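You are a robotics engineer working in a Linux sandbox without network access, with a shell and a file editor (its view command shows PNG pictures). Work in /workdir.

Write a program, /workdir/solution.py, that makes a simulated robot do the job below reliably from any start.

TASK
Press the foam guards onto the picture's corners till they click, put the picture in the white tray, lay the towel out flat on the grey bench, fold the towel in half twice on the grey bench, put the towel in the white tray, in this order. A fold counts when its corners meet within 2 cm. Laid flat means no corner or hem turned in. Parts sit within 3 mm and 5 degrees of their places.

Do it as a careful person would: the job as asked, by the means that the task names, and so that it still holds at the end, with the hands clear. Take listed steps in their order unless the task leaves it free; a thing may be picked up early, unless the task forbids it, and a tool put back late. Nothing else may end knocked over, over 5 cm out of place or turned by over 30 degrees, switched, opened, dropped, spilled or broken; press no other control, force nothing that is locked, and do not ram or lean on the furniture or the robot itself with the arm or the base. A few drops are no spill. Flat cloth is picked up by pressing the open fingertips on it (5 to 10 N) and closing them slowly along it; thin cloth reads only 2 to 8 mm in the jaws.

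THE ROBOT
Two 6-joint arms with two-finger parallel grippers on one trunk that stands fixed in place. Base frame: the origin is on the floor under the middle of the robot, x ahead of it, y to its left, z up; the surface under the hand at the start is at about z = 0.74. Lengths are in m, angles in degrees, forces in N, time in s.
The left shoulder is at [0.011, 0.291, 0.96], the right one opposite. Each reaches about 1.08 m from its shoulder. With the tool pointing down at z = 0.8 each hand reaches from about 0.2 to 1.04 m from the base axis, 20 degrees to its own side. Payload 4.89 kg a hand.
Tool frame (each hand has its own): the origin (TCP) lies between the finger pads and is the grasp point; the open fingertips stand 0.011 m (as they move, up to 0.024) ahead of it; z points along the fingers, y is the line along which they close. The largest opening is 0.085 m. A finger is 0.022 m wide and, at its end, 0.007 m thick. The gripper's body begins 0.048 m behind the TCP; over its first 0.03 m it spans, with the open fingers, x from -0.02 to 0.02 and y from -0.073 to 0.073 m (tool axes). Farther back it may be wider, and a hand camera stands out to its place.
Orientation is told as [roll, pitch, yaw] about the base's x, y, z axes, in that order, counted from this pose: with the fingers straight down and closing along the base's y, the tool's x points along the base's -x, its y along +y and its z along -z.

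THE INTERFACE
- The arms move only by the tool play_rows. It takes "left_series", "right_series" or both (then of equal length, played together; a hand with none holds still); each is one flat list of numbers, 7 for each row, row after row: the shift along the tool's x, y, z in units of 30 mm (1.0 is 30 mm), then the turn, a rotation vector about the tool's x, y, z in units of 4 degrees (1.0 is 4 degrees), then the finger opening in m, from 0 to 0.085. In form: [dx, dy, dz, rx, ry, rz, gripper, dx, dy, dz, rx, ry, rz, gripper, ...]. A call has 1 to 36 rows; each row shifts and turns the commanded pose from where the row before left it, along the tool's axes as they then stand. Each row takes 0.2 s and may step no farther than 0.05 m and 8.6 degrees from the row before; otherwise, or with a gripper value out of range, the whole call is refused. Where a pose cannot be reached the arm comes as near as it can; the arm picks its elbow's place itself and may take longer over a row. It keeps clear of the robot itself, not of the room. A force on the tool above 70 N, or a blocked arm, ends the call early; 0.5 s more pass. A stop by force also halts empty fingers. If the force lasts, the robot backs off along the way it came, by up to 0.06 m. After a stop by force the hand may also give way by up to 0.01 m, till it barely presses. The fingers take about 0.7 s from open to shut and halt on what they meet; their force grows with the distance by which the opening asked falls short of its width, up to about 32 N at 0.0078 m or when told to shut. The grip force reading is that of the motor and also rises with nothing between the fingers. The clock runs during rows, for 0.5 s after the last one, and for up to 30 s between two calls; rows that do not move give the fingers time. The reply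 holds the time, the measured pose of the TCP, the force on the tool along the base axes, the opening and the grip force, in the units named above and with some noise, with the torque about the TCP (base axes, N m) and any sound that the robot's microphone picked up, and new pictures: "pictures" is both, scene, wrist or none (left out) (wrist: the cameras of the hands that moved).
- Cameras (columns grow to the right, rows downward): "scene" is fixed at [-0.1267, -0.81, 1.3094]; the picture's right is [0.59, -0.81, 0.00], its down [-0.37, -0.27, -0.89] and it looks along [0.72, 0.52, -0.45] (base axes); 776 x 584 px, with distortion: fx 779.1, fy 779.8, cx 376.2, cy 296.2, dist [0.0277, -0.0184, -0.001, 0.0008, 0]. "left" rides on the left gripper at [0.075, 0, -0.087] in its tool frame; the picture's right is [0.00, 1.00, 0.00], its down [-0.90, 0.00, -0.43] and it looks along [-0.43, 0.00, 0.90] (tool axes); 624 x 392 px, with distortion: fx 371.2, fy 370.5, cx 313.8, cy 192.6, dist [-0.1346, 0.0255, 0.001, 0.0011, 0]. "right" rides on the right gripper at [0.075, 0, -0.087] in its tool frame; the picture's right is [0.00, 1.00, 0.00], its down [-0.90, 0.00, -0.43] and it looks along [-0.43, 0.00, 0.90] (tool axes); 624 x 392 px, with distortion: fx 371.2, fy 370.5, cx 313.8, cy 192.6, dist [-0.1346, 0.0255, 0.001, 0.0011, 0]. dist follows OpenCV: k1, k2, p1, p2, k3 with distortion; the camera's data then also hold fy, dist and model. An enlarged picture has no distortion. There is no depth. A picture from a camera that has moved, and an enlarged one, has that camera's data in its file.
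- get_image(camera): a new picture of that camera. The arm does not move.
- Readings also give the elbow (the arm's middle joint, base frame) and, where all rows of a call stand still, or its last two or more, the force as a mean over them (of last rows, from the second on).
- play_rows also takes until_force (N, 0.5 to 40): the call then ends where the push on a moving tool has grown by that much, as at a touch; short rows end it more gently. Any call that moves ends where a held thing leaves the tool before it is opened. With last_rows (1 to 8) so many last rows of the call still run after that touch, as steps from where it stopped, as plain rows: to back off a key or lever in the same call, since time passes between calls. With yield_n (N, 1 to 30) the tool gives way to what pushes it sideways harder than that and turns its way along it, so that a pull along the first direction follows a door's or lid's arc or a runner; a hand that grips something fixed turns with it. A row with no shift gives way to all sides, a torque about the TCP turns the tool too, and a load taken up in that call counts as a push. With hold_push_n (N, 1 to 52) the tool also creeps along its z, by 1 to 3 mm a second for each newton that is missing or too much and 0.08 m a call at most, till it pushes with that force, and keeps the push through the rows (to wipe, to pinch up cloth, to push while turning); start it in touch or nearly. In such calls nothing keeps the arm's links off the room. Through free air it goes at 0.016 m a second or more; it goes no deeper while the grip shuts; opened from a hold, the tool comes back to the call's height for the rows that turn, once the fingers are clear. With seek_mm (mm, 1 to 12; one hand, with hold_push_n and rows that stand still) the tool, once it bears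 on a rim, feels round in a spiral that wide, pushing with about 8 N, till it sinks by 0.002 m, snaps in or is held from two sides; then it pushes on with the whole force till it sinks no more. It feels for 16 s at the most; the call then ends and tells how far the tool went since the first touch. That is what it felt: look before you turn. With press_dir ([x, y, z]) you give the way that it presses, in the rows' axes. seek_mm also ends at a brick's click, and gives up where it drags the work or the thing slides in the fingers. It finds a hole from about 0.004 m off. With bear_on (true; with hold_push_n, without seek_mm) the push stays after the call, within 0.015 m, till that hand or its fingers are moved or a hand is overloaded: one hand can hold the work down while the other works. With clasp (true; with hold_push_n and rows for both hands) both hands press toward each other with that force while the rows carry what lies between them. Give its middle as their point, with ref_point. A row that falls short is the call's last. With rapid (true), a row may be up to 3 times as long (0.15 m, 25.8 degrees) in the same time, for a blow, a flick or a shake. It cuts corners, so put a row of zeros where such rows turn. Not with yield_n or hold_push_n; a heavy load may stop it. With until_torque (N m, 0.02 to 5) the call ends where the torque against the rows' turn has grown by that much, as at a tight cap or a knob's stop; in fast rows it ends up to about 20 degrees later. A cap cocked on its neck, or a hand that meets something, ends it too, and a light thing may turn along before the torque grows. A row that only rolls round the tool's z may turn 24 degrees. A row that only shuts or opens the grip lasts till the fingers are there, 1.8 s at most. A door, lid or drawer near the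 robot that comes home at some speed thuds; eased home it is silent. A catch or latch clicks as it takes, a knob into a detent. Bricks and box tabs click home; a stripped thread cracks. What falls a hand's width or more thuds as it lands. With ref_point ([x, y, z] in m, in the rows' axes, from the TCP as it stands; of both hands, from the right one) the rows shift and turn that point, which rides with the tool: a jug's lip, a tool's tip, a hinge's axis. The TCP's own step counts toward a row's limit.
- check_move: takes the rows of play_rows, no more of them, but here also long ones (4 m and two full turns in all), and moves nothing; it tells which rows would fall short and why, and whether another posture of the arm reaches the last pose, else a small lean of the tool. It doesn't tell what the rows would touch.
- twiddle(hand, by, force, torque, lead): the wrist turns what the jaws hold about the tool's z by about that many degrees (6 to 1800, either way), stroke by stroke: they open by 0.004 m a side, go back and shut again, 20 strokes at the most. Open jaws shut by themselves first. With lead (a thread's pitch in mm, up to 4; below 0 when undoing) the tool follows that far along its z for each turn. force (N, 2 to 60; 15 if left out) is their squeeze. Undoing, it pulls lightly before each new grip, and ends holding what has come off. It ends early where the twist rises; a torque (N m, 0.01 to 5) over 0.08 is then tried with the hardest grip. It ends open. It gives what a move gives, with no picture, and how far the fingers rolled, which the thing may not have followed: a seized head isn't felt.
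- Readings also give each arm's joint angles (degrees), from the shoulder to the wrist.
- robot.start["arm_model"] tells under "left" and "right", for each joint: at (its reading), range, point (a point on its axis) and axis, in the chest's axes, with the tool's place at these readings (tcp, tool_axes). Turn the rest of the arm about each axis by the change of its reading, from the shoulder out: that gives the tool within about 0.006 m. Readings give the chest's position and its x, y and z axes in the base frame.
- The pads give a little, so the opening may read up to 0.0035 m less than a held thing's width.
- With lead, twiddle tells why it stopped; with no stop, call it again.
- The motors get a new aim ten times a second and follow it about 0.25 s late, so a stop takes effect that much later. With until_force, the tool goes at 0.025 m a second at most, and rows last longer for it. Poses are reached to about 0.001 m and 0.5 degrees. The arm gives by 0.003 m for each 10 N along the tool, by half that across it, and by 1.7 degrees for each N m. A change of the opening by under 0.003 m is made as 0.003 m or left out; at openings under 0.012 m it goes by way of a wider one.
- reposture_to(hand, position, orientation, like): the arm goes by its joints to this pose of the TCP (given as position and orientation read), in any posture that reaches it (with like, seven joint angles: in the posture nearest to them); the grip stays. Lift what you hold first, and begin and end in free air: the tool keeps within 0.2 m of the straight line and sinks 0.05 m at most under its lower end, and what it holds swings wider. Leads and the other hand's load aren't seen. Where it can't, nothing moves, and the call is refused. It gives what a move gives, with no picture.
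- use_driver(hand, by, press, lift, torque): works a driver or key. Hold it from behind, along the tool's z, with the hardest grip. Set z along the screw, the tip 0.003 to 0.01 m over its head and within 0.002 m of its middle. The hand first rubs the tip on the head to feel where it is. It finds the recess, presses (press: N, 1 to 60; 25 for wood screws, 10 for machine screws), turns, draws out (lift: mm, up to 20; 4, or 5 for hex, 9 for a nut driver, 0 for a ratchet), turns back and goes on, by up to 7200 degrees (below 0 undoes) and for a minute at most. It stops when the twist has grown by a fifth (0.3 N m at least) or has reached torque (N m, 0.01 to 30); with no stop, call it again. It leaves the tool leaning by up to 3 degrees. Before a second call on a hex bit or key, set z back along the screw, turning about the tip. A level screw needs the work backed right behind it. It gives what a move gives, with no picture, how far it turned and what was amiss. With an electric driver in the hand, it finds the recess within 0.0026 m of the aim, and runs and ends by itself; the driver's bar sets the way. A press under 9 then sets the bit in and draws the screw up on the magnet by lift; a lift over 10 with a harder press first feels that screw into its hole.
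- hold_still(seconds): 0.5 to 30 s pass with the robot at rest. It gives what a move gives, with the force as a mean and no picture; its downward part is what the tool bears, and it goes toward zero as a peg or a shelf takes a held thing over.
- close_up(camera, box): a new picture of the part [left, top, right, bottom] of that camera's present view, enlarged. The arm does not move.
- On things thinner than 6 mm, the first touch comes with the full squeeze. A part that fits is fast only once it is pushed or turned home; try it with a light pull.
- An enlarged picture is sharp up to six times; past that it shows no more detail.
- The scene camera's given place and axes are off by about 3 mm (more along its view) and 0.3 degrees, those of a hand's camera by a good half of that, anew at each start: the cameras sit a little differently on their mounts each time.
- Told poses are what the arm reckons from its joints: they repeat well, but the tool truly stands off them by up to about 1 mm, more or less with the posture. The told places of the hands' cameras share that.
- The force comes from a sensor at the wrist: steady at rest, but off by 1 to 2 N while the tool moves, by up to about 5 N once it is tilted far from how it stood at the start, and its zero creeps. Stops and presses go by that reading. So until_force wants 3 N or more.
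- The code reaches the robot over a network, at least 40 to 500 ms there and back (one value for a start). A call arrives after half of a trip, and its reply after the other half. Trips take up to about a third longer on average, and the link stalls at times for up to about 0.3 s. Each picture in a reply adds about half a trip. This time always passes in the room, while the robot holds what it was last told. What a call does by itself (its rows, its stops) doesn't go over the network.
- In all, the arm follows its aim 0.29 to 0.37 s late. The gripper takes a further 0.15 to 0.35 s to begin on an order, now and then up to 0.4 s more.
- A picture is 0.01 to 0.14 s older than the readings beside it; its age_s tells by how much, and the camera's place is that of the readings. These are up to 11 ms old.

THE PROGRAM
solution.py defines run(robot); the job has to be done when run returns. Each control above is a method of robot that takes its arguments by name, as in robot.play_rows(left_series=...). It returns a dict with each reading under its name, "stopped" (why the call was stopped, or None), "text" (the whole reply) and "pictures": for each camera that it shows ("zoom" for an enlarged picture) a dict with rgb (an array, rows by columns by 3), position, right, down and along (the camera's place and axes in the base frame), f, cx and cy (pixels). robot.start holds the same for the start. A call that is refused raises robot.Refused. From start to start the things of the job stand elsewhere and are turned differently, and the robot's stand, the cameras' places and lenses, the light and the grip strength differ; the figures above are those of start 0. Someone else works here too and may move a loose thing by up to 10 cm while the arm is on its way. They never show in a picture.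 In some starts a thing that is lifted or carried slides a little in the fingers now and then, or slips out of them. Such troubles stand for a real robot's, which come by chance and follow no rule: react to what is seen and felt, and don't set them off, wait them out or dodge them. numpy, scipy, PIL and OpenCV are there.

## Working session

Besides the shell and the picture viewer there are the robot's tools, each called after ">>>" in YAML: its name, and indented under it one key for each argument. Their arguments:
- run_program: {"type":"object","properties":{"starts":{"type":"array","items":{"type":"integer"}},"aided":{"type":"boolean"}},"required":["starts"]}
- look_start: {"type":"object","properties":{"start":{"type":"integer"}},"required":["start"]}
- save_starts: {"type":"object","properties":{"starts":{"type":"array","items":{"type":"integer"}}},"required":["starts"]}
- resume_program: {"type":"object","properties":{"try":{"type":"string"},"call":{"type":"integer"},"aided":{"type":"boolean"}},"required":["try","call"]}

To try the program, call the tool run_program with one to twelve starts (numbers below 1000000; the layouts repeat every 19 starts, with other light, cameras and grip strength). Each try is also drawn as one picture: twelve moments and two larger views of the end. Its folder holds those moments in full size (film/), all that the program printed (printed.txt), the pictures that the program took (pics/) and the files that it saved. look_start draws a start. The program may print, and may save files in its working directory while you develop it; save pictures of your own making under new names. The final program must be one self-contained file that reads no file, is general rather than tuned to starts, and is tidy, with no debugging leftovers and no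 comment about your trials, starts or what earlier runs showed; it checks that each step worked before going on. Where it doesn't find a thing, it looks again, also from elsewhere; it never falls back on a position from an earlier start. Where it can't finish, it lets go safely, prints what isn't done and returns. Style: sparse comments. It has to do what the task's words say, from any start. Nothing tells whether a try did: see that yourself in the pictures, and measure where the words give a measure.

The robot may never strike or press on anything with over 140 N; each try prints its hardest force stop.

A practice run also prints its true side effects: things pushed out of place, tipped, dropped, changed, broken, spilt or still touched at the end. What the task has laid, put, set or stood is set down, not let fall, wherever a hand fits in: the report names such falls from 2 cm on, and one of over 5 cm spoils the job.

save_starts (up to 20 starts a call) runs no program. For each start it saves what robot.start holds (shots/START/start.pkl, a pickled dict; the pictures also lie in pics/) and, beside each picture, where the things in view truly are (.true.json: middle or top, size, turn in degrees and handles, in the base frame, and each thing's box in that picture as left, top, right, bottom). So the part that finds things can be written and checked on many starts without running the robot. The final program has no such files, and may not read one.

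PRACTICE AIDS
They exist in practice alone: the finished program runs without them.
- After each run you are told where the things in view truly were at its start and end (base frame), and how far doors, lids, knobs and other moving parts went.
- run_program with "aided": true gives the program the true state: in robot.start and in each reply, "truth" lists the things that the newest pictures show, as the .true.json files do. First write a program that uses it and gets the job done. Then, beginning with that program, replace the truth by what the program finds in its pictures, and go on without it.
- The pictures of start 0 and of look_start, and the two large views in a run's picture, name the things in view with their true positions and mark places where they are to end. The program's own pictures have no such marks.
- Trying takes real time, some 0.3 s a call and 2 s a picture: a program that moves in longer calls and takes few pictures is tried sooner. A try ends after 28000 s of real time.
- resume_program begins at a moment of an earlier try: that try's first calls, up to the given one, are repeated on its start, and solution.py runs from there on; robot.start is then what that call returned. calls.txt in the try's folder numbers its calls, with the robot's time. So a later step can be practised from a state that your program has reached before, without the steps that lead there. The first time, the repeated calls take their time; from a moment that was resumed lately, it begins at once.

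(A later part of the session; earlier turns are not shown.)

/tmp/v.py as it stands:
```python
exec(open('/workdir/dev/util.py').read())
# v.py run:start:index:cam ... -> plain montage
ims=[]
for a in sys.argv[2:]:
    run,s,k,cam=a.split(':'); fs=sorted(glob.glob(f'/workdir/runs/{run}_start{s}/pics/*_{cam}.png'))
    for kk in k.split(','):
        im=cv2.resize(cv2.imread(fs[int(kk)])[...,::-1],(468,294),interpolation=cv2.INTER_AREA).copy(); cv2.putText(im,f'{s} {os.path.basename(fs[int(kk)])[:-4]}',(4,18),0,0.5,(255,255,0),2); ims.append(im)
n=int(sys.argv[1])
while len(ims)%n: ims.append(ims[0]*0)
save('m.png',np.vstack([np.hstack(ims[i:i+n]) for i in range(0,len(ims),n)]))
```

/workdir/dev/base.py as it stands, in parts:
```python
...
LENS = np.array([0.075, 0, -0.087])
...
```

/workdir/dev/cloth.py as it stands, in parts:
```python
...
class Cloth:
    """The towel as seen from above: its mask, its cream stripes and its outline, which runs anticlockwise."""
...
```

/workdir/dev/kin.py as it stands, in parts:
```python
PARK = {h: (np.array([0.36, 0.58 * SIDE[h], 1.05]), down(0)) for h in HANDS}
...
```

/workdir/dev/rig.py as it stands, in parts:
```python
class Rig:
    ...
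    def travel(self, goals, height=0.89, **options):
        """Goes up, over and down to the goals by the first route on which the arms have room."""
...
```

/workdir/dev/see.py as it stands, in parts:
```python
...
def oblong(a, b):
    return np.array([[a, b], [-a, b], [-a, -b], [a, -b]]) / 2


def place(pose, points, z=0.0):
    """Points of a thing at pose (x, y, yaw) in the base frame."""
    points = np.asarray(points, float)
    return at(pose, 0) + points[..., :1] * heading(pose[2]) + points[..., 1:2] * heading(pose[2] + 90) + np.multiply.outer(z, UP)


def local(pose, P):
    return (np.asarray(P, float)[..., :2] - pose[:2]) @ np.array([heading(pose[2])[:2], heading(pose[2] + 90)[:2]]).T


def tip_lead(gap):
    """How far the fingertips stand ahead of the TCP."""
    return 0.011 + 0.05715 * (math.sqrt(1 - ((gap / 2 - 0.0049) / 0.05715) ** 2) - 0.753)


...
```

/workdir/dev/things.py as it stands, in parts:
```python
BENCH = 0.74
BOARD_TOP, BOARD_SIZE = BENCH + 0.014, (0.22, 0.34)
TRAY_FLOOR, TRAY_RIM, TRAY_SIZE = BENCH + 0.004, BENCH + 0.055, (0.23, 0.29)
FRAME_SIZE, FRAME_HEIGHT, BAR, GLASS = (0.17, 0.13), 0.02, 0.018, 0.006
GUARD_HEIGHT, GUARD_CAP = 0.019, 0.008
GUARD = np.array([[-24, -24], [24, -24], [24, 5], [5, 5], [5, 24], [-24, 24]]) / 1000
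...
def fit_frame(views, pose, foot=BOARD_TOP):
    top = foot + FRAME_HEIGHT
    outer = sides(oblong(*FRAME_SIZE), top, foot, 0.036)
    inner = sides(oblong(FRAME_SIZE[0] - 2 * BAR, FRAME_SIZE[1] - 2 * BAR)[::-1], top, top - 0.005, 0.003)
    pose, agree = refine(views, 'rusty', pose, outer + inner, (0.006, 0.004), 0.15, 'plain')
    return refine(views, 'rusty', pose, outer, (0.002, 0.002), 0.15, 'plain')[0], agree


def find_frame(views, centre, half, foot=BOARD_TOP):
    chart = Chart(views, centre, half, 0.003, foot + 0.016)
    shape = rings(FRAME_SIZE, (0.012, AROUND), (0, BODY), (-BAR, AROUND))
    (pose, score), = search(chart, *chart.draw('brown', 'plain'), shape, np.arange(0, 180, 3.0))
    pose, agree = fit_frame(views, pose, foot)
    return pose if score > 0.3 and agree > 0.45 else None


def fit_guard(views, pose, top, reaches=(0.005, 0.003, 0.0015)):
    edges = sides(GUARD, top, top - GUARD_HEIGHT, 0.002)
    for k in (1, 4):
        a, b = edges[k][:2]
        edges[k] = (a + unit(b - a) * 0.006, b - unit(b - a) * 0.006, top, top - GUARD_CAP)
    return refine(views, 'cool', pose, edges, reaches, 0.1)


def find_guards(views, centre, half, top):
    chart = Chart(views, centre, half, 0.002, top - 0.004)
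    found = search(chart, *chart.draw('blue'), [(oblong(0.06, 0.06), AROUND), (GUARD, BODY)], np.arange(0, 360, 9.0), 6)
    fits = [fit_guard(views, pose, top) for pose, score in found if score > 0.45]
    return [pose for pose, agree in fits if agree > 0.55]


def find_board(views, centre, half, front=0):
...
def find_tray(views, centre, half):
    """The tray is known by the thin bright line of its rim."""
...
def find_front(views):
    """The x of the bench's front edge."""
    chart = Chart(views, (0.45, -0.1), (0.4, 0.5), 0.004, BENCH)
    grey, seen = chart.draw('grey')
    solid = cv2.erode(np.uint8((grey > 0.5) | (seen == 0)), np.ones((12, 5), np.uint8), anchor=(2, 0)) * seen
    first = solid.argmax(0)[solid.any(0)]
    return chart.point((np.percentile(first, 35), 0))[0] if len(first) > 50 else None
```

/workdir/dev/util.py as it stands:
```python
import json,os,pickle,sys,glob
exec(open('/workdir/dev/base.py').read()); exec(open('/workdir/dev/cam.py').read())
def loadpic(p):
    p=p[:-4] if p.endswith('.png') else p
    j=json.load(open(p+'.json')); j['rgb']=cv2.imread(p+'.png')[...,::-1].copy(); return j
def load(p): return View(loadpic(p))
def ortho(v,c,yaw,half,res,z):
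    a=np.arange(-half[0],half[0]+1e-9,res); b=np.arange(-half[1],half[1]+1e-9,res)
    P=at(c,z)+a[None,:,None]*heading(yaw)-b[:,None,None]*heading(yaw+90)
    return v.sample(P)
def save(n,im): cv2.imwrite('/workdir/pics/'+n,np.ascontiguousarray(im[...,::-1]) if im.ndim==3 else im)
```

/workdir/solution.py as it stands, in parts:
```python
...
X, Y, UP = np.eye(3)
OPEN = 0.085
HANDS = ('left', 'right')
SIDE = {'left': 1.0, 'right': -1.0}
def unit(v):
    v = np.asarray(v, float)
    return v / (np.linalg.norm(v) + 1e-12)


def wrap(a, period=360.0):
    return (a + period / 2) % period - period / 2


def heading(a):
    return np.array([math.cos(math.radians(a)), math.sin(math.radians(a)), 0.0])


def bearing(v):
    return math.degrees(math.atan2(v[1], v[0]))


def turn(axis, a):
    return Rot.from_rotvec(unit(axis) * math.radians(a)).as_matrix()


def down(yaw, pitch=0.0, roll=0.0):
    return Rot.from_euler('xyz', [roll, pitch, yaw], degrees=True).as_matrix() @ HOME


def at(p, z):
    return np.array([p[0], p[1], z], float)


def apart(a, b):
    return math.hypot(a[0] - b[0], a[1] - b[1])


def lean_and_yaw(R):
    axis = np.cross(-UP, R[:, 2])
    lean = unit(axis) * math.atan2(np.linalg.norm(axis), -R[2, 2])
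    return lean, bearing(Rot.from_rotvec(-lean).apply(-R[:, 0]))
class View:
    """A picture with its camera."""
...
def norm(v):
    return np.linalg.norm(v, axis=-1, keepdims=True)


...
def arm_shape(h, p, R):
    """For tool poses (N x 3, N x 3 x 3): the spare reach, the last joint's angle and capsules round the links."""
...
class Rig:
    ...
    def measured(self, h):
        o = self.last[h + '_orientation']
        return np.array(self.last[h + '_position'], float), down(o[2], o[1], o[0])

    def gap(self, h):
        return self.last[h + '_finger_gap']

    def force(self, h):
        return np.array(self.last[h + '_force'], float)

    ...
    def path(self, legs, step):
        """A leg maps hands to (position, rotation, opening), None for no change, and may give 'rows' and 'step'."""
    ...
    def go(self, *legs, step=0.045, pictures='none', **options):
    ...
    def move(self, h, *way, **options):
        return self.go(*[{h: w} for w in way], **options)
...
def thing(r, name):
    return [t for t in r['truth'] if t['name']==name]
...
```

View /workdir/pics/m.png

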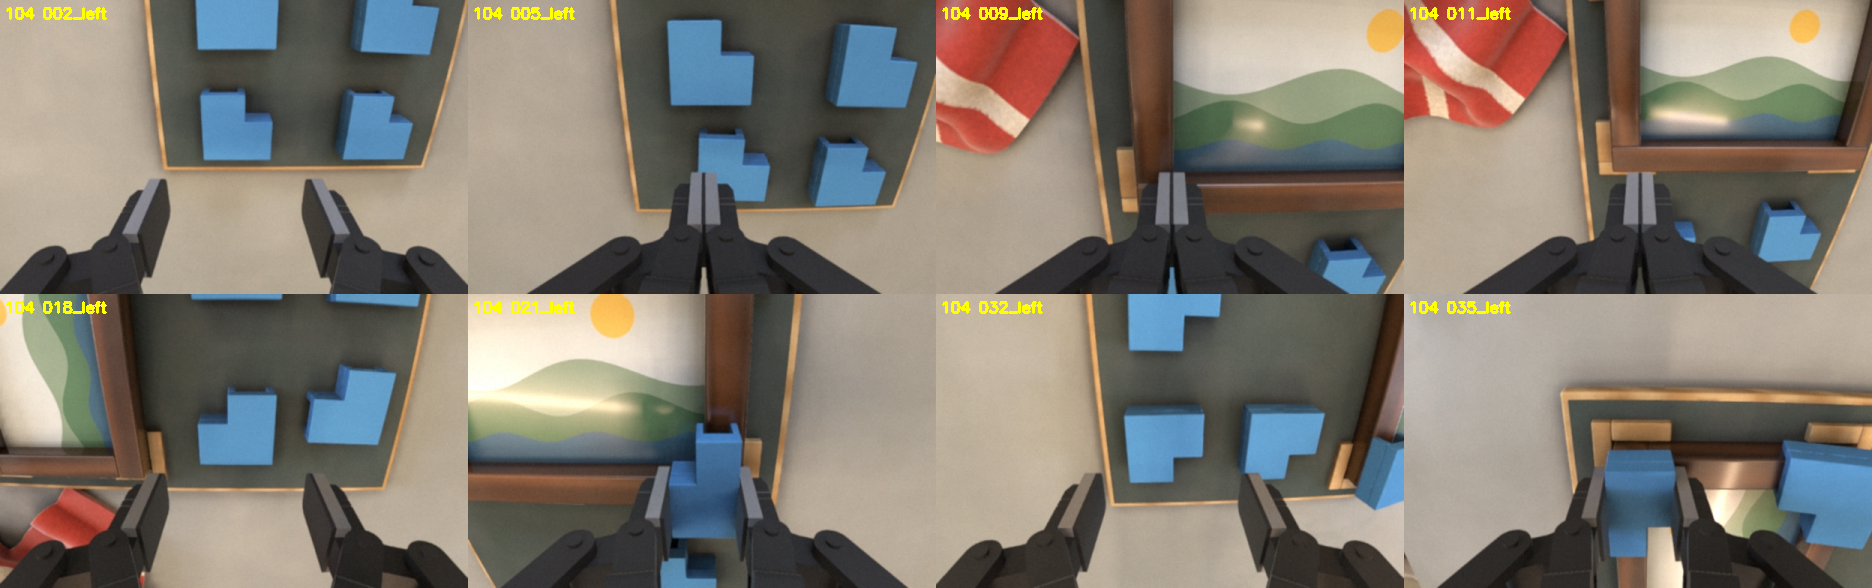

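```bash
cd /workdir; cat > dev/scout.py <<'E'
def eye(P, rise, yaw, slant=0.0):
    """The tool pose from which the hand's camera sees P clear of the fingers, from that much higher."""
    R = down(yaw, 17.5 - slant)
    return P + rise * (UP - math.tan(math.radians(slant)) * heading(yaw)) - R @ LENS, R, OPEN


class Scout(Rig):
    """Adds looking with the hands' cameras."""

    def __init__(self, robot):
        super().__init__(robot)
        self.white = dict.fromkeys(HANDS)
        self.mount = {h: np.zeros(6) for h in HANDS}

    def view(self, h):
        if h not in (self.last.get('pictures') or {}):
            self.move(h, (), pictures='wrist')
        view = View(self.last['pictures'][h], self.measured(h), self.gap(h), self.white[h], self.mount[h])
        self.white[h] = view.white
        return view

    def look(self, h, P, rise, yaw=None, slant=0):
        if yaw is None:
            yaw = lean_and_yaw(self.rot[h])[1]
            yaw = yaw if self.ease(h, eye(P, rise, yaw, slant)) >= 0 else bearing(P - (0.06, 0.42 * SIDE[h], 0))
        ways = sorted(itertools.product((0, 12, 24, 36), range(-150, 181, 30)), key=lambda w: w[0] + abs(w[1]) / 4)
        poses = [eye(P, rise, yaw + swing, slant + lean) for lean, swing in ways]
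        pose = next((p for p in poses if p[0][0] < 0.92 and self.ease(h, p) >= 0), None)
        self.travel({h: pose or max(poses, key=lambda p: self.ease(h, p))}, height=0.86, pictures='wrist')
        return self.view(h)

    def calibrate(self, h, guards, top):
        """Finds how the camera sits on its mount from the guards' apparent shifts between views."""
        middle, yaw = at(np.mean(guards, 0), top), wrap(lean_and_yaw(self.rot[h])[1], 90)
        rows, spots = [], []
        for swing, rise in ((0, 0.2), (90, 0.28), (170, 0.2), (-90, 0.2)):
            view = self.look(h, middle, rise, yaw + swing * SIDE[h])
            for k, guard in enumerate(guards):
                pose, agree = fit_guard([view], guard, top, (0.008, 0.005, 0.003, 0.0015))
                if agree > 0.7:
                    ray = at(pose, top) - view.c
                    flat = (np.eye(3) - np.outer(ray, UP) / ray[2])[:2]
                    rows.append(np.c_[-flat @ view.A.T, -flat @ np.cross(view.A, ray).T, np.kron(np.eye(len(guards))[k], np.eye(2))])
                    spots.append(pose[:2] - guard[:2])
        if len(rows) >= 6:
            J, shift = np.vstack(rows), np.concatenate(spots)
            doubt = np.r_[0.002, 0.002, 0.003, [0.003] * 3, [0.1] * 2 * len(guards)]
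            weight = np.ones(len(shift))
            for _ in range(4):
                fit = np.linalg.solve(J.T @ (J * weight[:, None]) + np.diag((0.0004 / doubt) ** 2), J.T @ (weight * shift))
                weight = 1 / (1 + ((shift - J @ fit) / 0.001) ** 2)
            self.mount[h] += fit[:6]
            log('mount', h, len(rows), (fit[:6] * 1000).round(1), 'rms %.2f' % (1000 * np.std(shift - J @ fit)), [miss(self, 'corner guard', g + [*fit[6 + 2 * k:8 + 2 * k], 0], 360) for k, g in enumerate(guards)])  #D
E
cat > dev/rigid.py <<'E'
class Unfinished(Exception):
    pass


def seat(frame, k):
    """The pose of a guard on the frame's corner k."""
    corner = -(oblong(*FRAME_SIZE) - oblong(0.037, 0.037))[k]
    return np.array([*place(frame, corner)[:2], frame[2] + 90 * k])


def beyond(pose, size, P):
    """How far points lie outside an oblong thing."""
    return (np.abs(local(pose, P)) - np.array(size) / 2).max(-1)


def bar_grips(frame):
    """Tool poses over the middles of the frame's long bars."""
    return [(place(frame, (0, side * (FRAME_SIZE[1] - BAR) / 2), 0.8), down(frame[2] + flip)) for side in (1, -1) for flip in (0, 180)]


class Packer(Scout):
    """The steps with the board, the guards and the picture."""

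    def survey(self):
        views = []
        for x, slant in ((0.47, -8), (0.72, 17), (0.55, 5)):
            spread = 0.12 * (x == 0.55)
            self.travel({'left': eye(np.array([x, 0.15 + spread, BENCH]), 0.54, 0, slant),
                         'right': eye(np.array([x, -0.42 - spread, BENCH]), 0.54, 0, slant)}, pictures='wrist')
            views += [self.view(h) for h in HANDS]
            if len(views) == 2:
                continue
            self.front = find_front(views)
            if self.front is not None:
                self.front += 0.009
                self.tray = find_tray(views, (0.6, -0.45), (0.4, 0.45))
                self.frame = find_frame(views, (0.6, 0.05), (0.4, 0.5))
                self.board = None if self.frame is None else find_board(views, self.frame, 0.3, self.front)
                self.towel = Cloth(views, (0.6, -0.1), (0.45, 0.45), BENCH + 0.01)
                if self.tray is not None and self.board is not None and self.towel.found:
                    log('survey', len(views), 'front %.3f' % self.front, miss(self, 'white tray', self.tray), miss(self, 'picture', self.frame), miss(self, 'picture board', self.board))  #D
                    return
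        raise Unfinished('the board, the picture, the towel and the tray were not all found')

    def locate_frame(self, h, foot=BOARD_TOP):
        for rise, half in ((0.26, 0.14), (0.45, 0.3), (0.5, 0.45)):
            view = self.look(h, at(self.frame, foot), rise, None if half < 0.3 else 0 if half < 0.4 else 90 * SIDE[h])
            frame = find_frame([view], self.frame, half, foot)
            if frame is not None:
                frame[2] = self.frame[2] + wrap(frame[2] - self.frame[2], 180)
                self.frame = frame
                return view
        raise Unfinished('the picture was not found')

    def grip_frame(self, h, grip, foot=BOARD_TOP):
        """Takes the frame by a long bar; grip is an index into bar_grips."""
        p, R = bar_grips(self.frame)[grip]
        self.travel({h: (at(p, foot + 0.1), R, 0.034)}, pictures='wrist')
        frame, agree = fit_frame([self.view(h)], self.frame, foot)
        log('bar agree %.2f' % agree, miss(self, 'picture', frame))  #D
        if agree < 0.4:
            return False
        self.frame = frame
        p, R = bar_grips(frame)[grip]
        self.move(h, (at(p, foot + 0.052), R))
        self.move(h, (at(p, foot + 0.021),), until_force=4)
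        if self.pos[h][2] < foot + 0.037:
            self.move(h, (self.pos[h] + 0.002 * UP,), (None, None, 0.0))
            if abs(self.gap(h) - BAR) < 0.004:
                return True
        self.move(h, (None, None, 0.034), (at(p, foot + 0.1),))
        return False

    def plan_lane(self):
        """Chooses the strip of bench for the towel: beside the tray and in reach of both hands."""
        self.near = max(0.40, self.front + 0.035)
        tray_side = place(self.tray, oblong(*TRAY_SIZE))[:, 1].max()
        self.lane = max(tray_side + 0.20, -0.15, 0.29 - math.sqrt(max(0.89 ** 2 - (self.near + 0.34) ** 2, 0)))

    def lane_shift(self):
        """The slide of the board that frees the lane and leaves the picture in reach of the right hand."""
        shift = max(0, self.lane + 0.20 - place(self.board, oblong(*BOARD_SIZE))[:, 1].min()) * Y
        while (min(apart(p + shift, (0.06, -0.42)) for p, _ in bar_grips(self.frame)) > 0.87
               and self.board[0] + shift[0] > self.front + 0.09):
            shift -= 0.01 * X
        return shift

    def clear_lane(self):
        """Slides the board aside by the picture, which sits between its stops."""
        h = 'left'
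        for _ in range(5):
            self.plan_lane()
            shift = self.lane_shift()
            if np.linalg.norm(shift) < 0.015:
                return
            self.uncover(self.frame, FRAME_SIZE)
            grips = bar_grips(self.frame)
            grip = min(range(4), key=lambda k: apart(grips[k][0], self.board) + 1e-4 * abs(wrap(lean_and_yaw(grips[k][1])[1]))
                       + (self.ease(h, grips[k], (grips[k][0] + shift, grips[k][1])) < 0))
            if self.grip_frame(h, grip):
                self.home = self.board if self.home is None else self.home
                start = self.pos[h].copy()
                self.move(h, (start + shift[1] * Y - 0.001 * UP,), (start + shift - 0.001 * UP,), step=0.013)
                self.frame[:2] += (self.pos[h] - start)[:2]
                self.move(h, (None, None, 0.034), (at(self.pos[h], 0.86),))
            self.locate_frame(h)
            self.locate_board(self.frame)
            log('pulled', shift.round(3), 'lane %.3f %.3f' % (self.near, self.lane), miss(self, 'picture board', self.board))  #D
        raise Unfinished('the board could not be slid out of the way')

    def locate_board(self, near):
        views = []
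        for rise, yaw, half in ((0.42, 0, 0.3), (0.45, 60, 0.3), (0.5, -50, 0.45)):
            views.append(self.look('left', at(near, BOARD_TOP), rise, yaw))
            board = find_board(views, near, half, self.front)
            if board is not None and apart(board, near) > 0.05 and len(views) == 1:
                near = board
            elif board is not None:
                board[2] = self.board[2] + wrap(board[2] - self.board[2], 180)
                self.board = board
                return views
        raise Unfinished('the board was not found')

    def loose_guards(self):
        """Looks for guards that are on no corner yet."""
        top, views = BOARD_TOP + GUARD_HEIGHT, []
        spot = at(2 * self.board - self.frame, top)
        for rise, yaw, half in ((0.24, None, 0.13), (0.4, 0, 0.3), (0.4, 90, 0.35)):
            views.append(self.look('left', spot if half < 0.3 else at(self.board, top), rise, yaw))
            guards = [g for g in find_guards(views, spot, half, top)
                      if all(apart(g, seat(self.frame, k)) > 0.02 for k in self.clicked)]
            if len(guards) >= 4 - len(self.clicked):
                break
        if not guards:
            raise Unfinished('no loose guard was found')
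        return guards

    def fit_guards(self):
        self.uncover(self.board, BOARD_SIZE)
        guards = self.loose_guards()
        self.calibrate('left', guards, BOARD_TOP + GUARD_HEIGHT)
        self.locate_frame('left')
        for _ in range(12):
            if len(self.clicked) == 4:
                return
            if not guards:
                self.locate_frame('left')
                guards = self.loose_guards()
            plans = []
            for n, k, side in itertools.product(range(len(guards)), {0, 1, 2, 3} - self.clicked, (0, 1)):
                start, end = (self.guard_grip(pose, side) for pose in (guards[n], seat(self.frame, k)))
                rolls = arm_shape('left', *map(np.array, zip((self.pos['left'], self.rot['left']), start, end)))[1]
                plans.append((np.abs(np.diff(rolls)) @ (0.5, 1) + 200 * apart(start[0], end[0]) + 1000 * (self.ease('left', start, end) < 0), n, k, side))
            _, n, k, side = min(plans)
            held = self.take_guard(guards.pop(n), side)
            if held is not None and self.set_guard(held, k, side) and self.press_guard(k):
                self.clicked.add(k)
            else:
                guards = []
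        raise Unfinished('not all guards clicked on')

    @staticmethod
    def guard_grip(pose, side, z=0.8):
        """The tool pose across a guard's full width, with the camera on its inner side."""
        return place(pose, np.roll((-0.007, 0), side), z), down(pose[2] + 180 + 90 * side)

    def take_guard(self, guard, side):
        h, top = 'left', BOARD_TOP + GUARD_HEIGHT
        self.travel({h: (*self.guard_grip(guard, side, top + 0.065), 0.062)}, height=0.83, pictures='wrist')
        guard, agree = fit_guard([self.view(h)], guard, top, (0.007, 0.005, 0.003, 0.0015))
        log('guard agree %.2f' % agree, miss(self, 'corner guard', guard, 360))  #D
        if agree < 0.6:
            return None
        p, R = self.guard_grip(guard, side, top + GUARD_GRIP)
        self.move(h, (p + 0.018 * UP, R))
        self.move(h, (p,), until_force=5)
        if not self.cut:
            self.move(h, (None, None, 0.04))
            if abs(self.gap(h) - 0.047) < 0.004:
                return guard
        self.move(h, (None, None, 0.062), (p + 0.06 * UP,))
        return None

    def set_guard(self, guard, k, side):
        """Carries the held guard low to corner k, lines it up by sight and starts it on."""
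        h, origin = 'left', (self.pos['left'].copy(), self.rot['left'])
        rest = BOARD_TOP + FRAME_HEIGHT + GUARD_HEIGHT + GUARD_GRIP
        p, R = self.guard_grip(seat(self.frame, k), side, rest + 0.006)
        self.move(h, (at(origin[0], rest + 0.015),), (p + 0.009 * UP, R), (p,), (), step=0.03, pictures='wrist')
        held = seat(self.frame, k)
        for attempt in range(5):
            if self.cut and 'left the tool' in self.last['text'] or self.gap(h) < 0.042:
                self.move(h, (at(self.pos[h], 0.86), None, OPEN))
                return False
            view = self.view(h)
            held, agree = fit_guard([view], held, self.measured(h)[0][2] - GUARD_GRIP)
            frame, fits = fit_frame([view], self.frame)
            log(' over', k, 'agree %.2f %.2f' % (agree, fits), miss(self, 'corner guard', held, 360), miss(self, 'picture', frame), 'off', ((seat(frame, k) - held) * [1000, 1000, 1]).round(1))  #D
            if agree < 0.5 or fits < 0.3:
                break
            self.frame, goal = frame, seat(frame, k)
            spin, off = turn(UP, wrap(goal[2] - held[2])), apart(goal, held) + 0.0004 * abs(wrap(goal[2] - held[2]))
            p, R = at(goal, 0) + spin @ (self.pos[h] - at(held, 0)), spin @ self.rot[h]
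            held = goal
            if off > 0.002 and attempt < 2:
                self.move(h, (p, R), (), pictures='wrist')
                continue
            self.heard = ''
            self.move(h, (at(p, rest + 0.002), R))
            self.move(h, (at(p, rest - 0.0075),), step=0.003, until_force=6)
            log(' in %.1f' % (1000 * (rest - self.pos[h][2])), self.force(h))  #D
            if self.pos[h][2] > rest - 0.003 and attempt >= 2:
                self.move(h, (), (), (), hold_push_n=20, seek_mm=3)
                log(' seek %.1f' % (1000 * (rest - self.pos[h][2])), self.force(h))  #D
            if self.pos[h][2] < rest - 0.003:
                self.move(h, (None, None, 0.06), (at(self.pos[h], rest + 0.03),))
                return True
            self.move(h, (p,), (), pictures='wrist')
        self.move(h, (at(self.pos[h], rest + 0.015),), (at(origin[0], rest + 0.015), origin[1]), (origin[0] + 0.008 * UP,), step=0.03)
        self.move(h, (origin[0],), until_force=4)
        self.move(h, (None, None, 0.062), (at(origin[0], 0.86),))
        return False

    def press_guard(self, k):
        """Presses a started guard home with shut fingers."""
        h, home = 'left', BOARD_TOP + FRAME_HEIGHT + GUARD_CAP + tip_lead(0)
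        for spot in ((-0.005, -0.005), (0.006, -0.009), (-0.009, 0.006)):
            p = place(seat(self.frame, k), spot, home)
            self.move(h, (None, None, 0.0), (p + 0.03 * UP,), (p + 0.013 * UP,))
            self.move(h, (p - 0.004 * UP,), step=0.004, until_force=5)
            if self.pos[h][2] > home - 0.003:
                self.go({h: (), 'rows': 6}, hold_push_n=35)
            level = self.measured(h)[0][2] - home
            log(' press %.1f' % (1000 * level), 'snap' in self.heard, self.force(h))  #D
            self.move(h, (p + 0.03 * UP,))
            if 'snap' in self.heard and abs(level) < 0.003:
                return True
        return False

    def watch_tray(self):
        """Checks with the left camera that the tray is still where it was; tells if it has moved."""
        self.travel({'left': eye(at(self.tray, TRAY_RIM), 0.4, -90, 45)}, pictures='wrist')
        tray = find_tray([self.view('left')], self.tray, 0.3)
        log('watch', None if tray is None else miss(self, 'white tray', tray))  #D
        if tray is None or apart(tray, self.tray) < 0.015:
            return False
        tray[2] = self.tray[2] + wrap(tray[2] - self.tray[2], 180)
        self.tray = tray
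        return True

    def locate_tray(self):
        views = []
        for rise, yaw in ((0.42, 0), (0.45, 70), (0.5, -50)):
            views.append(self.look('right', at(self.tray, TRAY_RIM), rise, yaw))
            tray = find_tray(views, self.tray, 0.33)
            if tray is not None:
                self.tray = tray
                return views
        raise Unfinished('the tray was not found')

    def box_picture(self):
        h, foot = 'right', BOARD_TOP
        for _ in range(4):
            self.locate_tray()
            self.locate_frame(h, foot)
            plans = []
            for grip, flip in itertools.product(range(4), (90, 270)):
                start, end = bar_grips(self.frame)[grip], bar_grips(self.tray + (0, 0, flip))[grip]
                rolls = arm_shape(h, *map(np.array, zip(start, end)))[1]
                ease = self.ease(h, start, end, (start[0] + 0.06 * UP, start[1]))
                plans.append((abs(rolls[1] - rolls[0]) + abs(rolls[0]) / 4 - 20000 * min(ease - 0.01, 0), grip, flip))
            _, grip, flip = min(plans)
            if not self.grip_frame(h, grip, foot):
                continue
            lift = self.pos[h][2] - foot
            high = TRAY_RIM + 0.017 + lift
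            p, R = bar_grips(self.tray + (0, 0, flip))[grip]
            self.move(h, (at(self.pos[h], high),), (at(p, high), R), step=0.03)
            log('carried', self.gap(h), self.force(h), fact(self, 'picture'))  #D
            if self.gap(h) > 0.01 and self.watch_tray():
                p, R = bar_grips(self.tray + (0, 0, flip))[grip]
                self.move(h, (at(p, high), R), step=0.03)
            if self.gap(h) > 0.01:
                self.move(h, (at(p, TRAY_FLOOR + lift - 0.006),), until_force=5)
            log('set down %.1f' % (1000 * (self.pos[h][2] - lift - TRAY_FLOOR)), self.force(h))  #D
            self.frame = place((*self.pos[h][:2], self.tray[2] + flip), local(self.tray + (0, 0, flip), self.tray) - local(self.tray + (0, 0, flip), p))
            self.frame[2] = self.tray[2] + flip
            self.move(h, (None, None, 0.034), (), (at(self.pos[h], 0.86),))
            foot = TRAY_FLOOR if beyond(self.tray, TRAY_SIZE, self.frame) < 0 else BENCH
            view = self.locate_frame(h, foot)
            log('boxed', miss(self, 'picture', self.frame), fact(self, 'picture'))  #D
            if beyond(self.tray, TRAY_SIZE, place(self.frame, oblong(*FRAME_SIZE))).max() < 0:
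                top, seats = foot + FRAME_HEIGHT + GUARD_CAP, [seat(self.frame, k) for k in range(4)]
                fits = [fit_guard([view], pose, top) for pose in seats]
                log('seats', [(round(agree, 2), round(1000 * apart(pose, goal), 1)) for (pose, agree), goal in zip(fits, seats)])  #D
                if any(agree < 0.4 or apart(pose, goal) > 0.004 for (pose, agree), goal in zip(fits, seats)):
                    print('A guard does not seem to sit on its corner.')
                self.calibrate(h, seats, top)
                return
        raise Unfinished('the picture is not in the tray')

    def restore_board(self):
        """Pushes the board back to its place, along its own axes, with both fingertips on an edge."""
        h = 'left'
        for _ in range(8):
            if self.home is None:
                return
            self.locate_board(self.board)
            off, twist = local(self.board, self.home), wrap(self.home[2] - self.board[2], 180)
            log('restore', (off * 1000).round(), round(twist, 1), miss(self, 'picture board', self.board))  #D
            if np.linalg.norm(off) < 0.015 and abs(twist) < 8:
                return
            pushes = []
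            for axis, share, flip in itertools.product((0, 1), (1, 0.7, 0.4), (0, 180)):
                yaw = self.board[2] + 90 * axis + 180 * (off[axis] < 0)
                shift, swing = max(abs(off[axis]) * share, 0.004), np.clip(twist, -15, 15)
                end = at(self.board, 0) + shift * heading(yaw)
                back, z = BOARD_SIZE[axis] / 2 + 0.011, BENCH + 0.005 + tip_lead(OPEN)
                first = (at(self.board, z) - (back + 0.018) * heading(yaw), down(yaw + flip))
                last = (at(end, z) - back * heading(yaw + swing), down(yaw + swing + flip))
                rim = place((*end[:2], self.board[2]), oblong(*BOARD_SIZE) * np.array([1, 0.5, 0])[:, None, None])
                safe = (end[0] > min(self.front + 0.07, self.board[0]) and beyond(self.tray, TRAY_SIZE, rim).min() > 0.02
                        and end[0] < self.front + 0.68 and self.ease(h, first, last, (first[0] + 0.1 * UP, first[1])) >= 0)
                if safe:
                    pushes.append((shift - 1e-5 * abs(wrap(yaw + flip)), first, last, end))
            if not pushes:
                break
            _, first, last, end = max(pushes, key=lambda push: push[0])
            self.travel({h: (first[0] + 0.025 * UP, first[1], OPEN)}, height=0.84)
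            self.move(h, (first[0],), until_force=5)
            if not self.cut:
                self.move(h, (first[0] + 0.018 * unit(last[0] - first[0]),), last, step=0.016)
                self.board = np.array([*end[:2], self.board[2]])
            self.move(h, (self.pos[h] - 0.008 * unit(last[0] - first[0]),), (at(self.pos[h], 0.86) - 0.008 * unit(last[0] - first[0]),))
        raise Unfinished('the board is not back in its place')
E
sed -i 's/^GUARD_HEIGHT, GUARD_CAP = 0.019, 0.008/GUARD_HEIGHT, GUARD_CAP, GUARD_GRIP = 0.019, 0.008, 0.0105/' dev/things.py
cat > dev/debug.py <<'E'
import json, time
np.set_printoptions(suppress=True, linewidth=200, legacy='1.25')
KNOWN = {}
def log(*a):
    with open('log.txt', 'a') as f: print('%6.1f' % KNOWN.get('t', 0), *a, file=f)
def absorb(r):
    KNOWN['t'] = r['t']; names = {}
    for t in r.get('truth') or []:
        t = dict(t)
        if t['name'] == 'picture board' and 'centre' not in t: t['centre'] = t['top']
        t.setdefault('centre', t.get('top')); names.setdefault(t['name'], []).append(t)
    KNOWN.update(names)
    if names:
        with open('truth.jsonl', 'a') as f: f.write(json.dumps({'t': r['t'], 'n': KNOWN.get('n', 0), 'truth': r['truth']}) + '\n')
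def trace(g, way, options):
    r = g.last; KNOWN['n'] = KNOWN.get('n', 0) + 1; absorb(r)
    extra = ' | '.join(l for l in r['text'].split('\n') if not l.startswith(('left_', 'right_', 'chest', 't:', 'left joints', 'right joints', 'picture', 'truth')))
    if extra and not ('until_force' in options and 'as much as was asked' in extra and 'heard' not in extra): log('  !', KNOWN['n'], extra[:230])
def miss(g, name, p, per=180):
    if name not in KNOWN: return '-'
    t = min(KNOWN[name], key=lambda t: apart(t['centre'], p)); c = t['centre']
    return '(%.1f %.1f %.1f)' % ((p[0] - c[0]) * 1000, (p[1] - c[1]) * 1000, wrap(p[2] - t['yaw'], per))
def fact(g, name):
    return [{k: v for k, v in t.items() if k in ('centre', 'yaw', 'tilt', 'foot_top_z')} for t in KNOWN.get(name, [])]
def mm(v): return (np.asarray(v)[..., :2] * 1000).round().astype(int).tolist()
def own():
    return np.array(KNOWN['towel'][0]['own_corners']) if 'towel' in KNOWN else np.zeros((4, 3))
def towel_fact():
    if 'towel' not in KNOWN: return '-'
    t = KNOWN['towel'][0]; return 'open %.2f top %.3f' % (t['lies_open'], t['top_z'])
def spread():
    C = own(); return 'SPREAD %.0f' % (1000 * max(apart(a, b) for a in C for b in C)), 'REL', ((C - C[3]) * 1000).round().astype(int).tolist()
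E
cat > dev/main.py <<'E'
class Job(Packer):
    def __init__(self, robot):
        super().__init__(robot)
        self.home, self.clicked = None, set()
        absorb(robot.start)  #D

    def uncover(self, pose, size):
        pass


def run(robot):
    job = Job(robot)
    try:
        job.survey()
        job.clear_lane()
        job.fit_guards()
        job.box_picture()
        job.restore_board()
    except Unfinished as e:
        print('Not done:', e)
    job.travel(PARK, pictures='both')
E
cat > dev/build.sh <<'E'
#!/bin/bash
# build.sh [final]
cd /workdir/dev
parts="base kin rig see things cloth scout rigid soft main"
python3 - "$1" $parts <<'P'
import sys,os,re
final=sys.argv[1]=='final'; out=[]
for p in sys.argv[2:]:
    if os.path.exists(p+'.py'): out.append(open(p+'.py').read().strip('\n'))
    if p=='base' and not final: out.append(open('debug.py').read().strip('\n'))
s='\n\n\n'.join(out)+'\n'
if final: s=''.join(l for l in s.splitlines(True) if not l.rstrip().endswith('#D'))
open('/workdir/solution.py','w').write(s)
P
python3 -m py_compile /workdir/solution.py && wc -l /workdir/solution.py
E
chmod +x dev/build.sh; dev/build.sh; python3 -c "import numpy; print(numpy.__version__)"; python3 -c "import pyflakes" 
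```

```text
1034 /workdir/solution.py
2.3.5Traceback (most recent call last):
  File "<string>", line 1, in <module>
    import pyflakes
ModuleNotFoundError: No module named 'pyflakes'
```

```bash
cd /workdir; python3 - <<'E'
s=open('dev/rigid.py').read()
a=s.index("            self.frame = place((*self.pos[h][:2]"); b=s.index("            self.move(h, (None, None, 0.034), (), (at(self.pos[h], 0.86),))")
s=s[:a]+"            self.frame = self.tray + (*(self.pos[h] - p)[:2], flip)\n"+s[b:]
open('dev/rigid.py','w').write(s)
E
dev/build.sh
```

```text
1033 /workdir/solution.py
```

>>> run_program:
  starts: [0,9]
  aided: true

```text
start 0: the program ran to its end; ended at 215 s after 100 calls; force stops 0; side effects: none; picture: runs/020_start0/film.png
truly, at the start (base frame, m): corner guard middle [0.6, 0.221, 0.763], turned -164.0 degrees; corner guard middle [0.622, 0.148, 0.763], turned -164.0 degrees; corner guard middle [0.504, 0.193, 0.763], turned -164.0 degrees; corner guard middle [0.526, 0.12, 0.763], turned -164.0 degrees; picture middle [0.61, 0.011, 0.764], turned -164.0 degrees; white tray top [0.565, -0.541, 0.744], turned -94.0 degrees; towel middle [0.634, -0.219, 0.759], its own corners [[0.586, -0.234, 0.743], [0.639, -0.338, 0.743], [0.727, -0.087, 0.744], [0.532, -0.11, 0.743]], 31% lying open; grey bench top [0.77, -0.22, 0.74], turned -90.0 degrees; white tray middle [0.565, -0.541, 0.767], turned -94.0 degrees; picture board middle [0.588, 0.086, 0.749], turned -164.0 degrees
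truly, at the end (base frame, m): corner guard middle [0.601, 0.376, 0.763], turned -164.0 degrees; corner guard middle [0.591, 0.302, 0.763], turned -162.0 degrees; corner guard middle [0.505, 0.347, 0.763], turned -164.0 degrees; corner guard middle [0.526, 0.274, 0.763], turned -163.0 degrees; picture middle [0.611, 0.168, 0.764], turned -164.0 degrees; white tray top [0.565, -0.541, 0.744], turned -94.0 degrees; towel middle [0.634, -0.219, 0.759], its own corners [[0.586, -0.234, 0.743], [0.639, -0.338, 0.743], [0.727, -0.087, 0.744], [0.533, -0.108, 0.745]], 32% lying open; white tray middle [0.565, -0.541, 0.767], turned -94.0 degrees
Not done: not all guards clicked on

start 9: the program ran to its end; ended at 222 s after 84 calls; force stops 0; side effects: none; picture: runs/020_start9/film.png
truly, at the start (base frame, m): corner guard middle [0.774, 0.004, 0.763], turned 96.0 degrees; corner guard middle [0.699, -0.004, 0.763], turned 96.0 degrees; corner guard middle [0.764, 0.103, 0.763], turned 96.0 degrees; corner guard middle [0.688, 0.095, 0.763], turned 96.0 degrees; picture middle [0.566, 0.032, 0.764], turned 96.0 degrees; white tray top [0.516, -0.661, 0.744], turned -94.0 degrees; towel middle [0.536, -0.218, 0.761], its own corners [[0.495, -0.244, 0.743], [0.578, -0.324, 0.743], [0.561, -0.082, 0.743], [0.383, -0.206, 0.743]], 29% lying open; grey bench top [0.72, -0.32, 0.74], turned -90.0 degrees; picture board middle [0.644, 0.04, 0.749], turned 96.0 degrees; white tray middle [0.516, -0.661, 0.767], turned -94.0 degrees
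truly, at the end (base frame, m): corner guard middle [0.773, 0.139, 0.763], turned 95.0 degrees; corner guard middle [0.613, 0.108, 0.778], turned 97.0 degrees; corner guard middle [0.687, 0.231, 0.763], turned 96.0 degrees; picture middle [0.564, 0.17, 0.764], turned 96.0 degrees; white tray top [0.516, -0.661, 0.744], turned -94.0 degrees; towel middle [0.536, -0.217, 0.76], its own corners [[0.495, -0.244, 0.743], [0.578, -0.324, 0.743], [0.576, -0.066, 0.746], [0.383, -0.206, 0.743]], 31% lying open; grey bench top [0.72, -0.32, 0.74], turned -90.0 degrees; white tray middle [0.516, -0.661, 0.767], turned -94.0 degrees
Not done: not all guards clicked on
```

```bash
cd /workdir; cut -c1-260 runs/020_start9/log.txt | head -50; cut -c1-260 runs/020_start0/log.txt | head -20; head -40 runs/020_start9/calls.txt | cut -c1-150
```

```text
   4.2 survey 4 front 0.319 (-2.1 -0.0 -0.3) (-0.8 -2.6 -0.4) (-1.5 -3.1 0.1)
  16.8 bar agree 0.78 (-2.3 0.6 -0.3)
  37.9 pulled [0.   0.14 0.  ] lane 0.400 -0.150 (0.1 -1.8 -0.4)
  61.4 mount left 15 [ 1.3 -1.   2.8 -1.7  4.2  0.6] rms 0.21 ['(-1.6 0.9 0.3)', '(-1.2 1.1 -0.3)', '(-1.0 2.2 0.4)', '(-0.7 2.4 -0.5)']
  66.6 guard agree 0.72 (-0.9 1.0 -0.5)
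  80.8 guard agree 0.70 (-2.0 1.3 -0.4)
  94.0 guard agree 0.70 (-0.8 1.3 0.2)
 106.5 guard agree 0.74 (-1.7 1.4 0.0)
 119.8 guard agree 0.70 (-1.3 1.1 0.1)
 132.1 guard agree 0.71 (-1.4 1.5 -0.1)
 136.9   ! 56 stopped in row 1 (left hand): the held thing left the tool; the commanded pose is now the measured one
 153.5 guard agree 0.35 (-7.5 -1.6 -3.8)
 172.1 guard agree 0.59 (9.4 -0.2 -1.3)
 183.5 guard agree 0.60 (9.8 -0.5 -1.6)
 194.5 guard agree 0.57 (9.1 -0.5 -1.2)
 206.0 guard agree 0.54 (9.5 -0.6 -1.3)
 217.6 guard agree 0.60 (9.7 -0.8 -1.8)
   3.9 survey 4 front 0.367 (-5.3 2.2 0.4) (1.1 -2.2 0.5) (-0.8 -2.5 0.2)
  15.7 bar agree 0.76 (-0.8 -1.6 0.6)
  35.2 pulled [0.   0.16 0.  ] lane 0.402 -0.150 (1.6 -0.8 0.4)
  58.1 mount left 15 [ 1.4 -0.   3.4  1.7  1.   0.1] rms 0.21 ['(0.2 -0.6 0.6)', '(-0.6 -0.1 0.6)', '(-0.3 -0.7 0.4)', '(-0.9 -0.4 1.0)']
  66.0 guard agree 0.70 (-0.2 -1.0 0.3)
  78.6 guard agree 0.73 (-0.0 -0.6 -0.5)
  91.1 guard agree 0.72 (0.1 -1.3 -0.6)
 103.7 guard agree 0.68 (-0.3 -0.6 -0.5)
 116.7 guard agree 0.68 (-0.6 -0.8 -0.5)
 129.5 guard agree 0.72 (-0.6 -0.5 -0.4)
 142.6 guard agree 0.72 (-0.6 -0.6 -0.5)
 155.3 guard agree 0.71 (-0.9 -0.3 -0.3)
 167.9 guard agree 0.73 (-0.5 -0.4 -0.4)
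 180.7 guard agree 0.71 (-0.5 -0.1 -0.4)
 193.3 guard agree 0.71 (-0.2 -1.0 0.1)
 206.1 guard agree 0.72 (-0.9 -1.1 0.1)
1 2.1 s play_rows
2 4.2 s play_rows
3 16.8 s play_rows
4 18.1 s play_rows
5 20.1 s play_rows
6 21.6 s play_rows
7 24.8 s play_rows
8 27.0 s play_rows
9 29.4 s play_rows
10 33.8 s play_rows
11 37.9 s play_rows
12 41.2 s play_rows
13 45.5 s play_rows
14 49.5 s play_rows
15 53.1 s play_rows
16 61.4 s play_rows
17 63.4 s play_rows
18 66.6 s play_rows
19 67.7 s play_rows
20 69.3 s play_rows
21 71.9 s play_rows
22 73.8 s play_rows
23 75.8 s play_rows
24 78.3 s play_rows
25 80.8 s play_rows
26 82.0 s play_rows
27 83.5 s play_rows
28 85.0 s play_rows
29 87.0 s play_rows
30 89.0 s play_rows
31 91.5 s play_rows
32 94.0 s play_rows
33 95.0 s play_rows
34 96.5 s play_rows
35 98.0 s play_rows
36 99.8 s play_rows
37 101.8 s play_rows
38 104.0 s play_rows
39 106.5 s play_rows
40 107.6 s play_rows
```

```bash
cd /workdir; grep -h "grip\|over" runs/009_start{9,28,47,66,85}/log.txt | cut -c1-150 | head -24; python3 /tmp/v.py 4 020:9:9,10,11,12,13,14,15,16:left; sed -n 50,62p runs/020_start9/calls.txt
```

```text
0 grip t 7.8 l [0.7785, 0.0049, 0.7881] [0.0, -0.1, 6.1] F [-0.1, 0.4, 3.2] gap 0.028 gf 36.3 
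 over t 10.9 l [0.6235, -0.0282, 0.811] [0.1, 0.2, 6.1] F [-0.3, -0.3, 0.5] gap 0.0473 gf 38.6  [{'name': 'corner guard', 'centre': [0.619, -0.029, 0.
1 grip t 32.5 l [0.6989, -0.0099, 0.7769] [0.0, -0.1, -84.1] F [-3.1, -0.7, 14.5] gap 0.03 gf 28.1 
 over t 36.6 l [0.6094, 0.104, 0.7974] [0.2, -0.1, 5.8] F [-1.1, 0.9, 5.8] gap 0.0277 gf 35.2  [{'name': 'corner guard', 'centre': [0.62, -0.03, 0.772
2 grip t 57.0 l [0.7642, 0.0971, 0.7773] [0.0, 0.0, 95.9] F [-2.7, 0.1, 11.9] gap 0.028 gf 38.7 
 over t 63.5 l [0.5133, 0.0982, 0.7977] [0.0, 0.0, -83.8] F [-0.2, 0.5, 2.0] gap 0.0277 gf 38.4  [{'name': 'corner guard', 'centre': [0.62, -0.03, 0.7
3 grip t 83.6 l [0.693, 0.096, 0.7772] [0.1, 0.1, 6.0] F [-2.6, 3.1, 11.8] gap 0.028 gf 31.7 
 over t 88.4 l [0.5255, -0.0449, 0.7978] [-0.6, -0.1, -84.1] F [-0.1, 0.0, 0.5] gap 0.0473 gf 38.8  [{'name': 'corner guard', 'centre': [0.621, -0.03,
0 grip t 8.3 l [0.779, 0.004, 0.7881] [0.2, 0.0, 6.0] F [-0.4, -0.2, 0.2] gap 0.0276 gf 35.1 
 over t 11.8 l [0.6238, -0.0271, 0.8115] [-0.1, 0.2, 6.0] F [0.0, 0.0, 0.2] gap 0.0472 gf 39.8  [{'name': 'corner guard', 'centre': [0.619, -0.027, 0.
1 grip t 35.8 l [0.6992, -0.0095, 0.7771] [0.0, 0.0, -84.4] F [-1.8, 1.1, 13.8] gap 0.0288 gf 30.7 
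 over t 40.3 l [0.6103, 0.1023, 0.7971] [0.0, 0.0, 5.7] F [-1.9, 0.1, 5.1] gap 0.0276 gf 35.1  [{'name': 'corner guard', 'centre': [0.62, -0.029, 0.77
2 grip t 64.0 l [0.7644, 0.1, 0.7772] [0.1, 0.0, 96.2] F [0.1, 1.3, 9.6] gap 0.028 gf 35.8 
 over t 70.9 l [0.5112, 0.1007, 0.7974] [-0.3, 0.4, -83.8] F [-1.6, 0.1, 0.7] gap 0.028 gf 35.3  [{'name': 'corner guard', 'centre': [0.621, -0.029, 0
3 grip t 93.9 l [0.6914, 0.0964, 0.7772] [0.0, 0.3, 5.8] F [-1.9, -3.9, 11.0] gap 0.0276 gf 40.3 
 over t 98.3 l [0.5256, -0.0445, 0.7977] [-0.3, 0.4, -84.0] F [-1.0, 0.5, 2.0] gap 0.0276 gf 40.1  [{'name': 'corner guard', 'centre': [0.621, -0.029,
0 grip t 8.0 l [0.7788, 0.0048, 0.7892] [0.2, -0.2, 5.9] F [0.1, 0.3, 2.9] gap 0.0289 gf 26.2 
 over t 11.2 l [0.6237, -0.0287, 0.8119] [-0.1, 0.0, 5.9] F [0.4, 0.2, 0.5] gap 0.0473 gf 26.8  [{'name': 'corner guard', 'centre': [0.619, -0.029, 0.
1 grip t 38.0 l [0.6974, -0.0097, 0.7772] [0.0, -0.1, -84.1] F [-7.3, -0.1, 12.2] gap 0.0292 gf 26.7 
 over t 42.1 l [0.6094, 0.1037, 0.7974] [-0.1, -0.1, 6.1] F [-0.6, -0.6, 6.3] gap 0.0289 gf 27.4  [{'name': 'corner guard', 'centre': [0.617, -0.029, 
2 grip t 77.0 l [0.7643, 0.0985, 0.7772] [0.0, 0.0, 96.2] F [-1.0, 0.4, 9.4] gap 0.0299 gf 25.1 
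 over t 83.6 l [0.5126, 0.0978, 0.7978] [-0.1, -0.4, -83.5] F [0.7, 0.3, 1.1] gap 0.0292 gf 23.1  [{'name': 'corner guard', 'centre': [0.617, -0.029, 
3 grip t 118.8 l [0.6908, 0.0955, 0.777] [0.0, 0.1, 5.9] F [0.0, -0.4, 11.0] gap 0.0299 gf 23.9 
 over t 122.9 l [0.5231, -0.0442, 0.7976] [-0.3, 0.2, -84.2] F [0.1, 0.2, 1.9] gap 0.0296 gf 22.4  [{'name': 'corner guard', 'centre': [0.617, -0.029,
50 125.7 s play_rows
51 127.5 s play_rows
52 130.0 s play_rows
53 132.1 s play_rows
54 133.2 s play_rows
55 134.7 s play_rows
56 136.9 s play_rows
57 139.1 s play_rows
58 140.9 s play_rows
59 142.5 s play_rows
60 145.0 s play_rows
61 149.0 s play_rows
62 153.5 s play_rows
```

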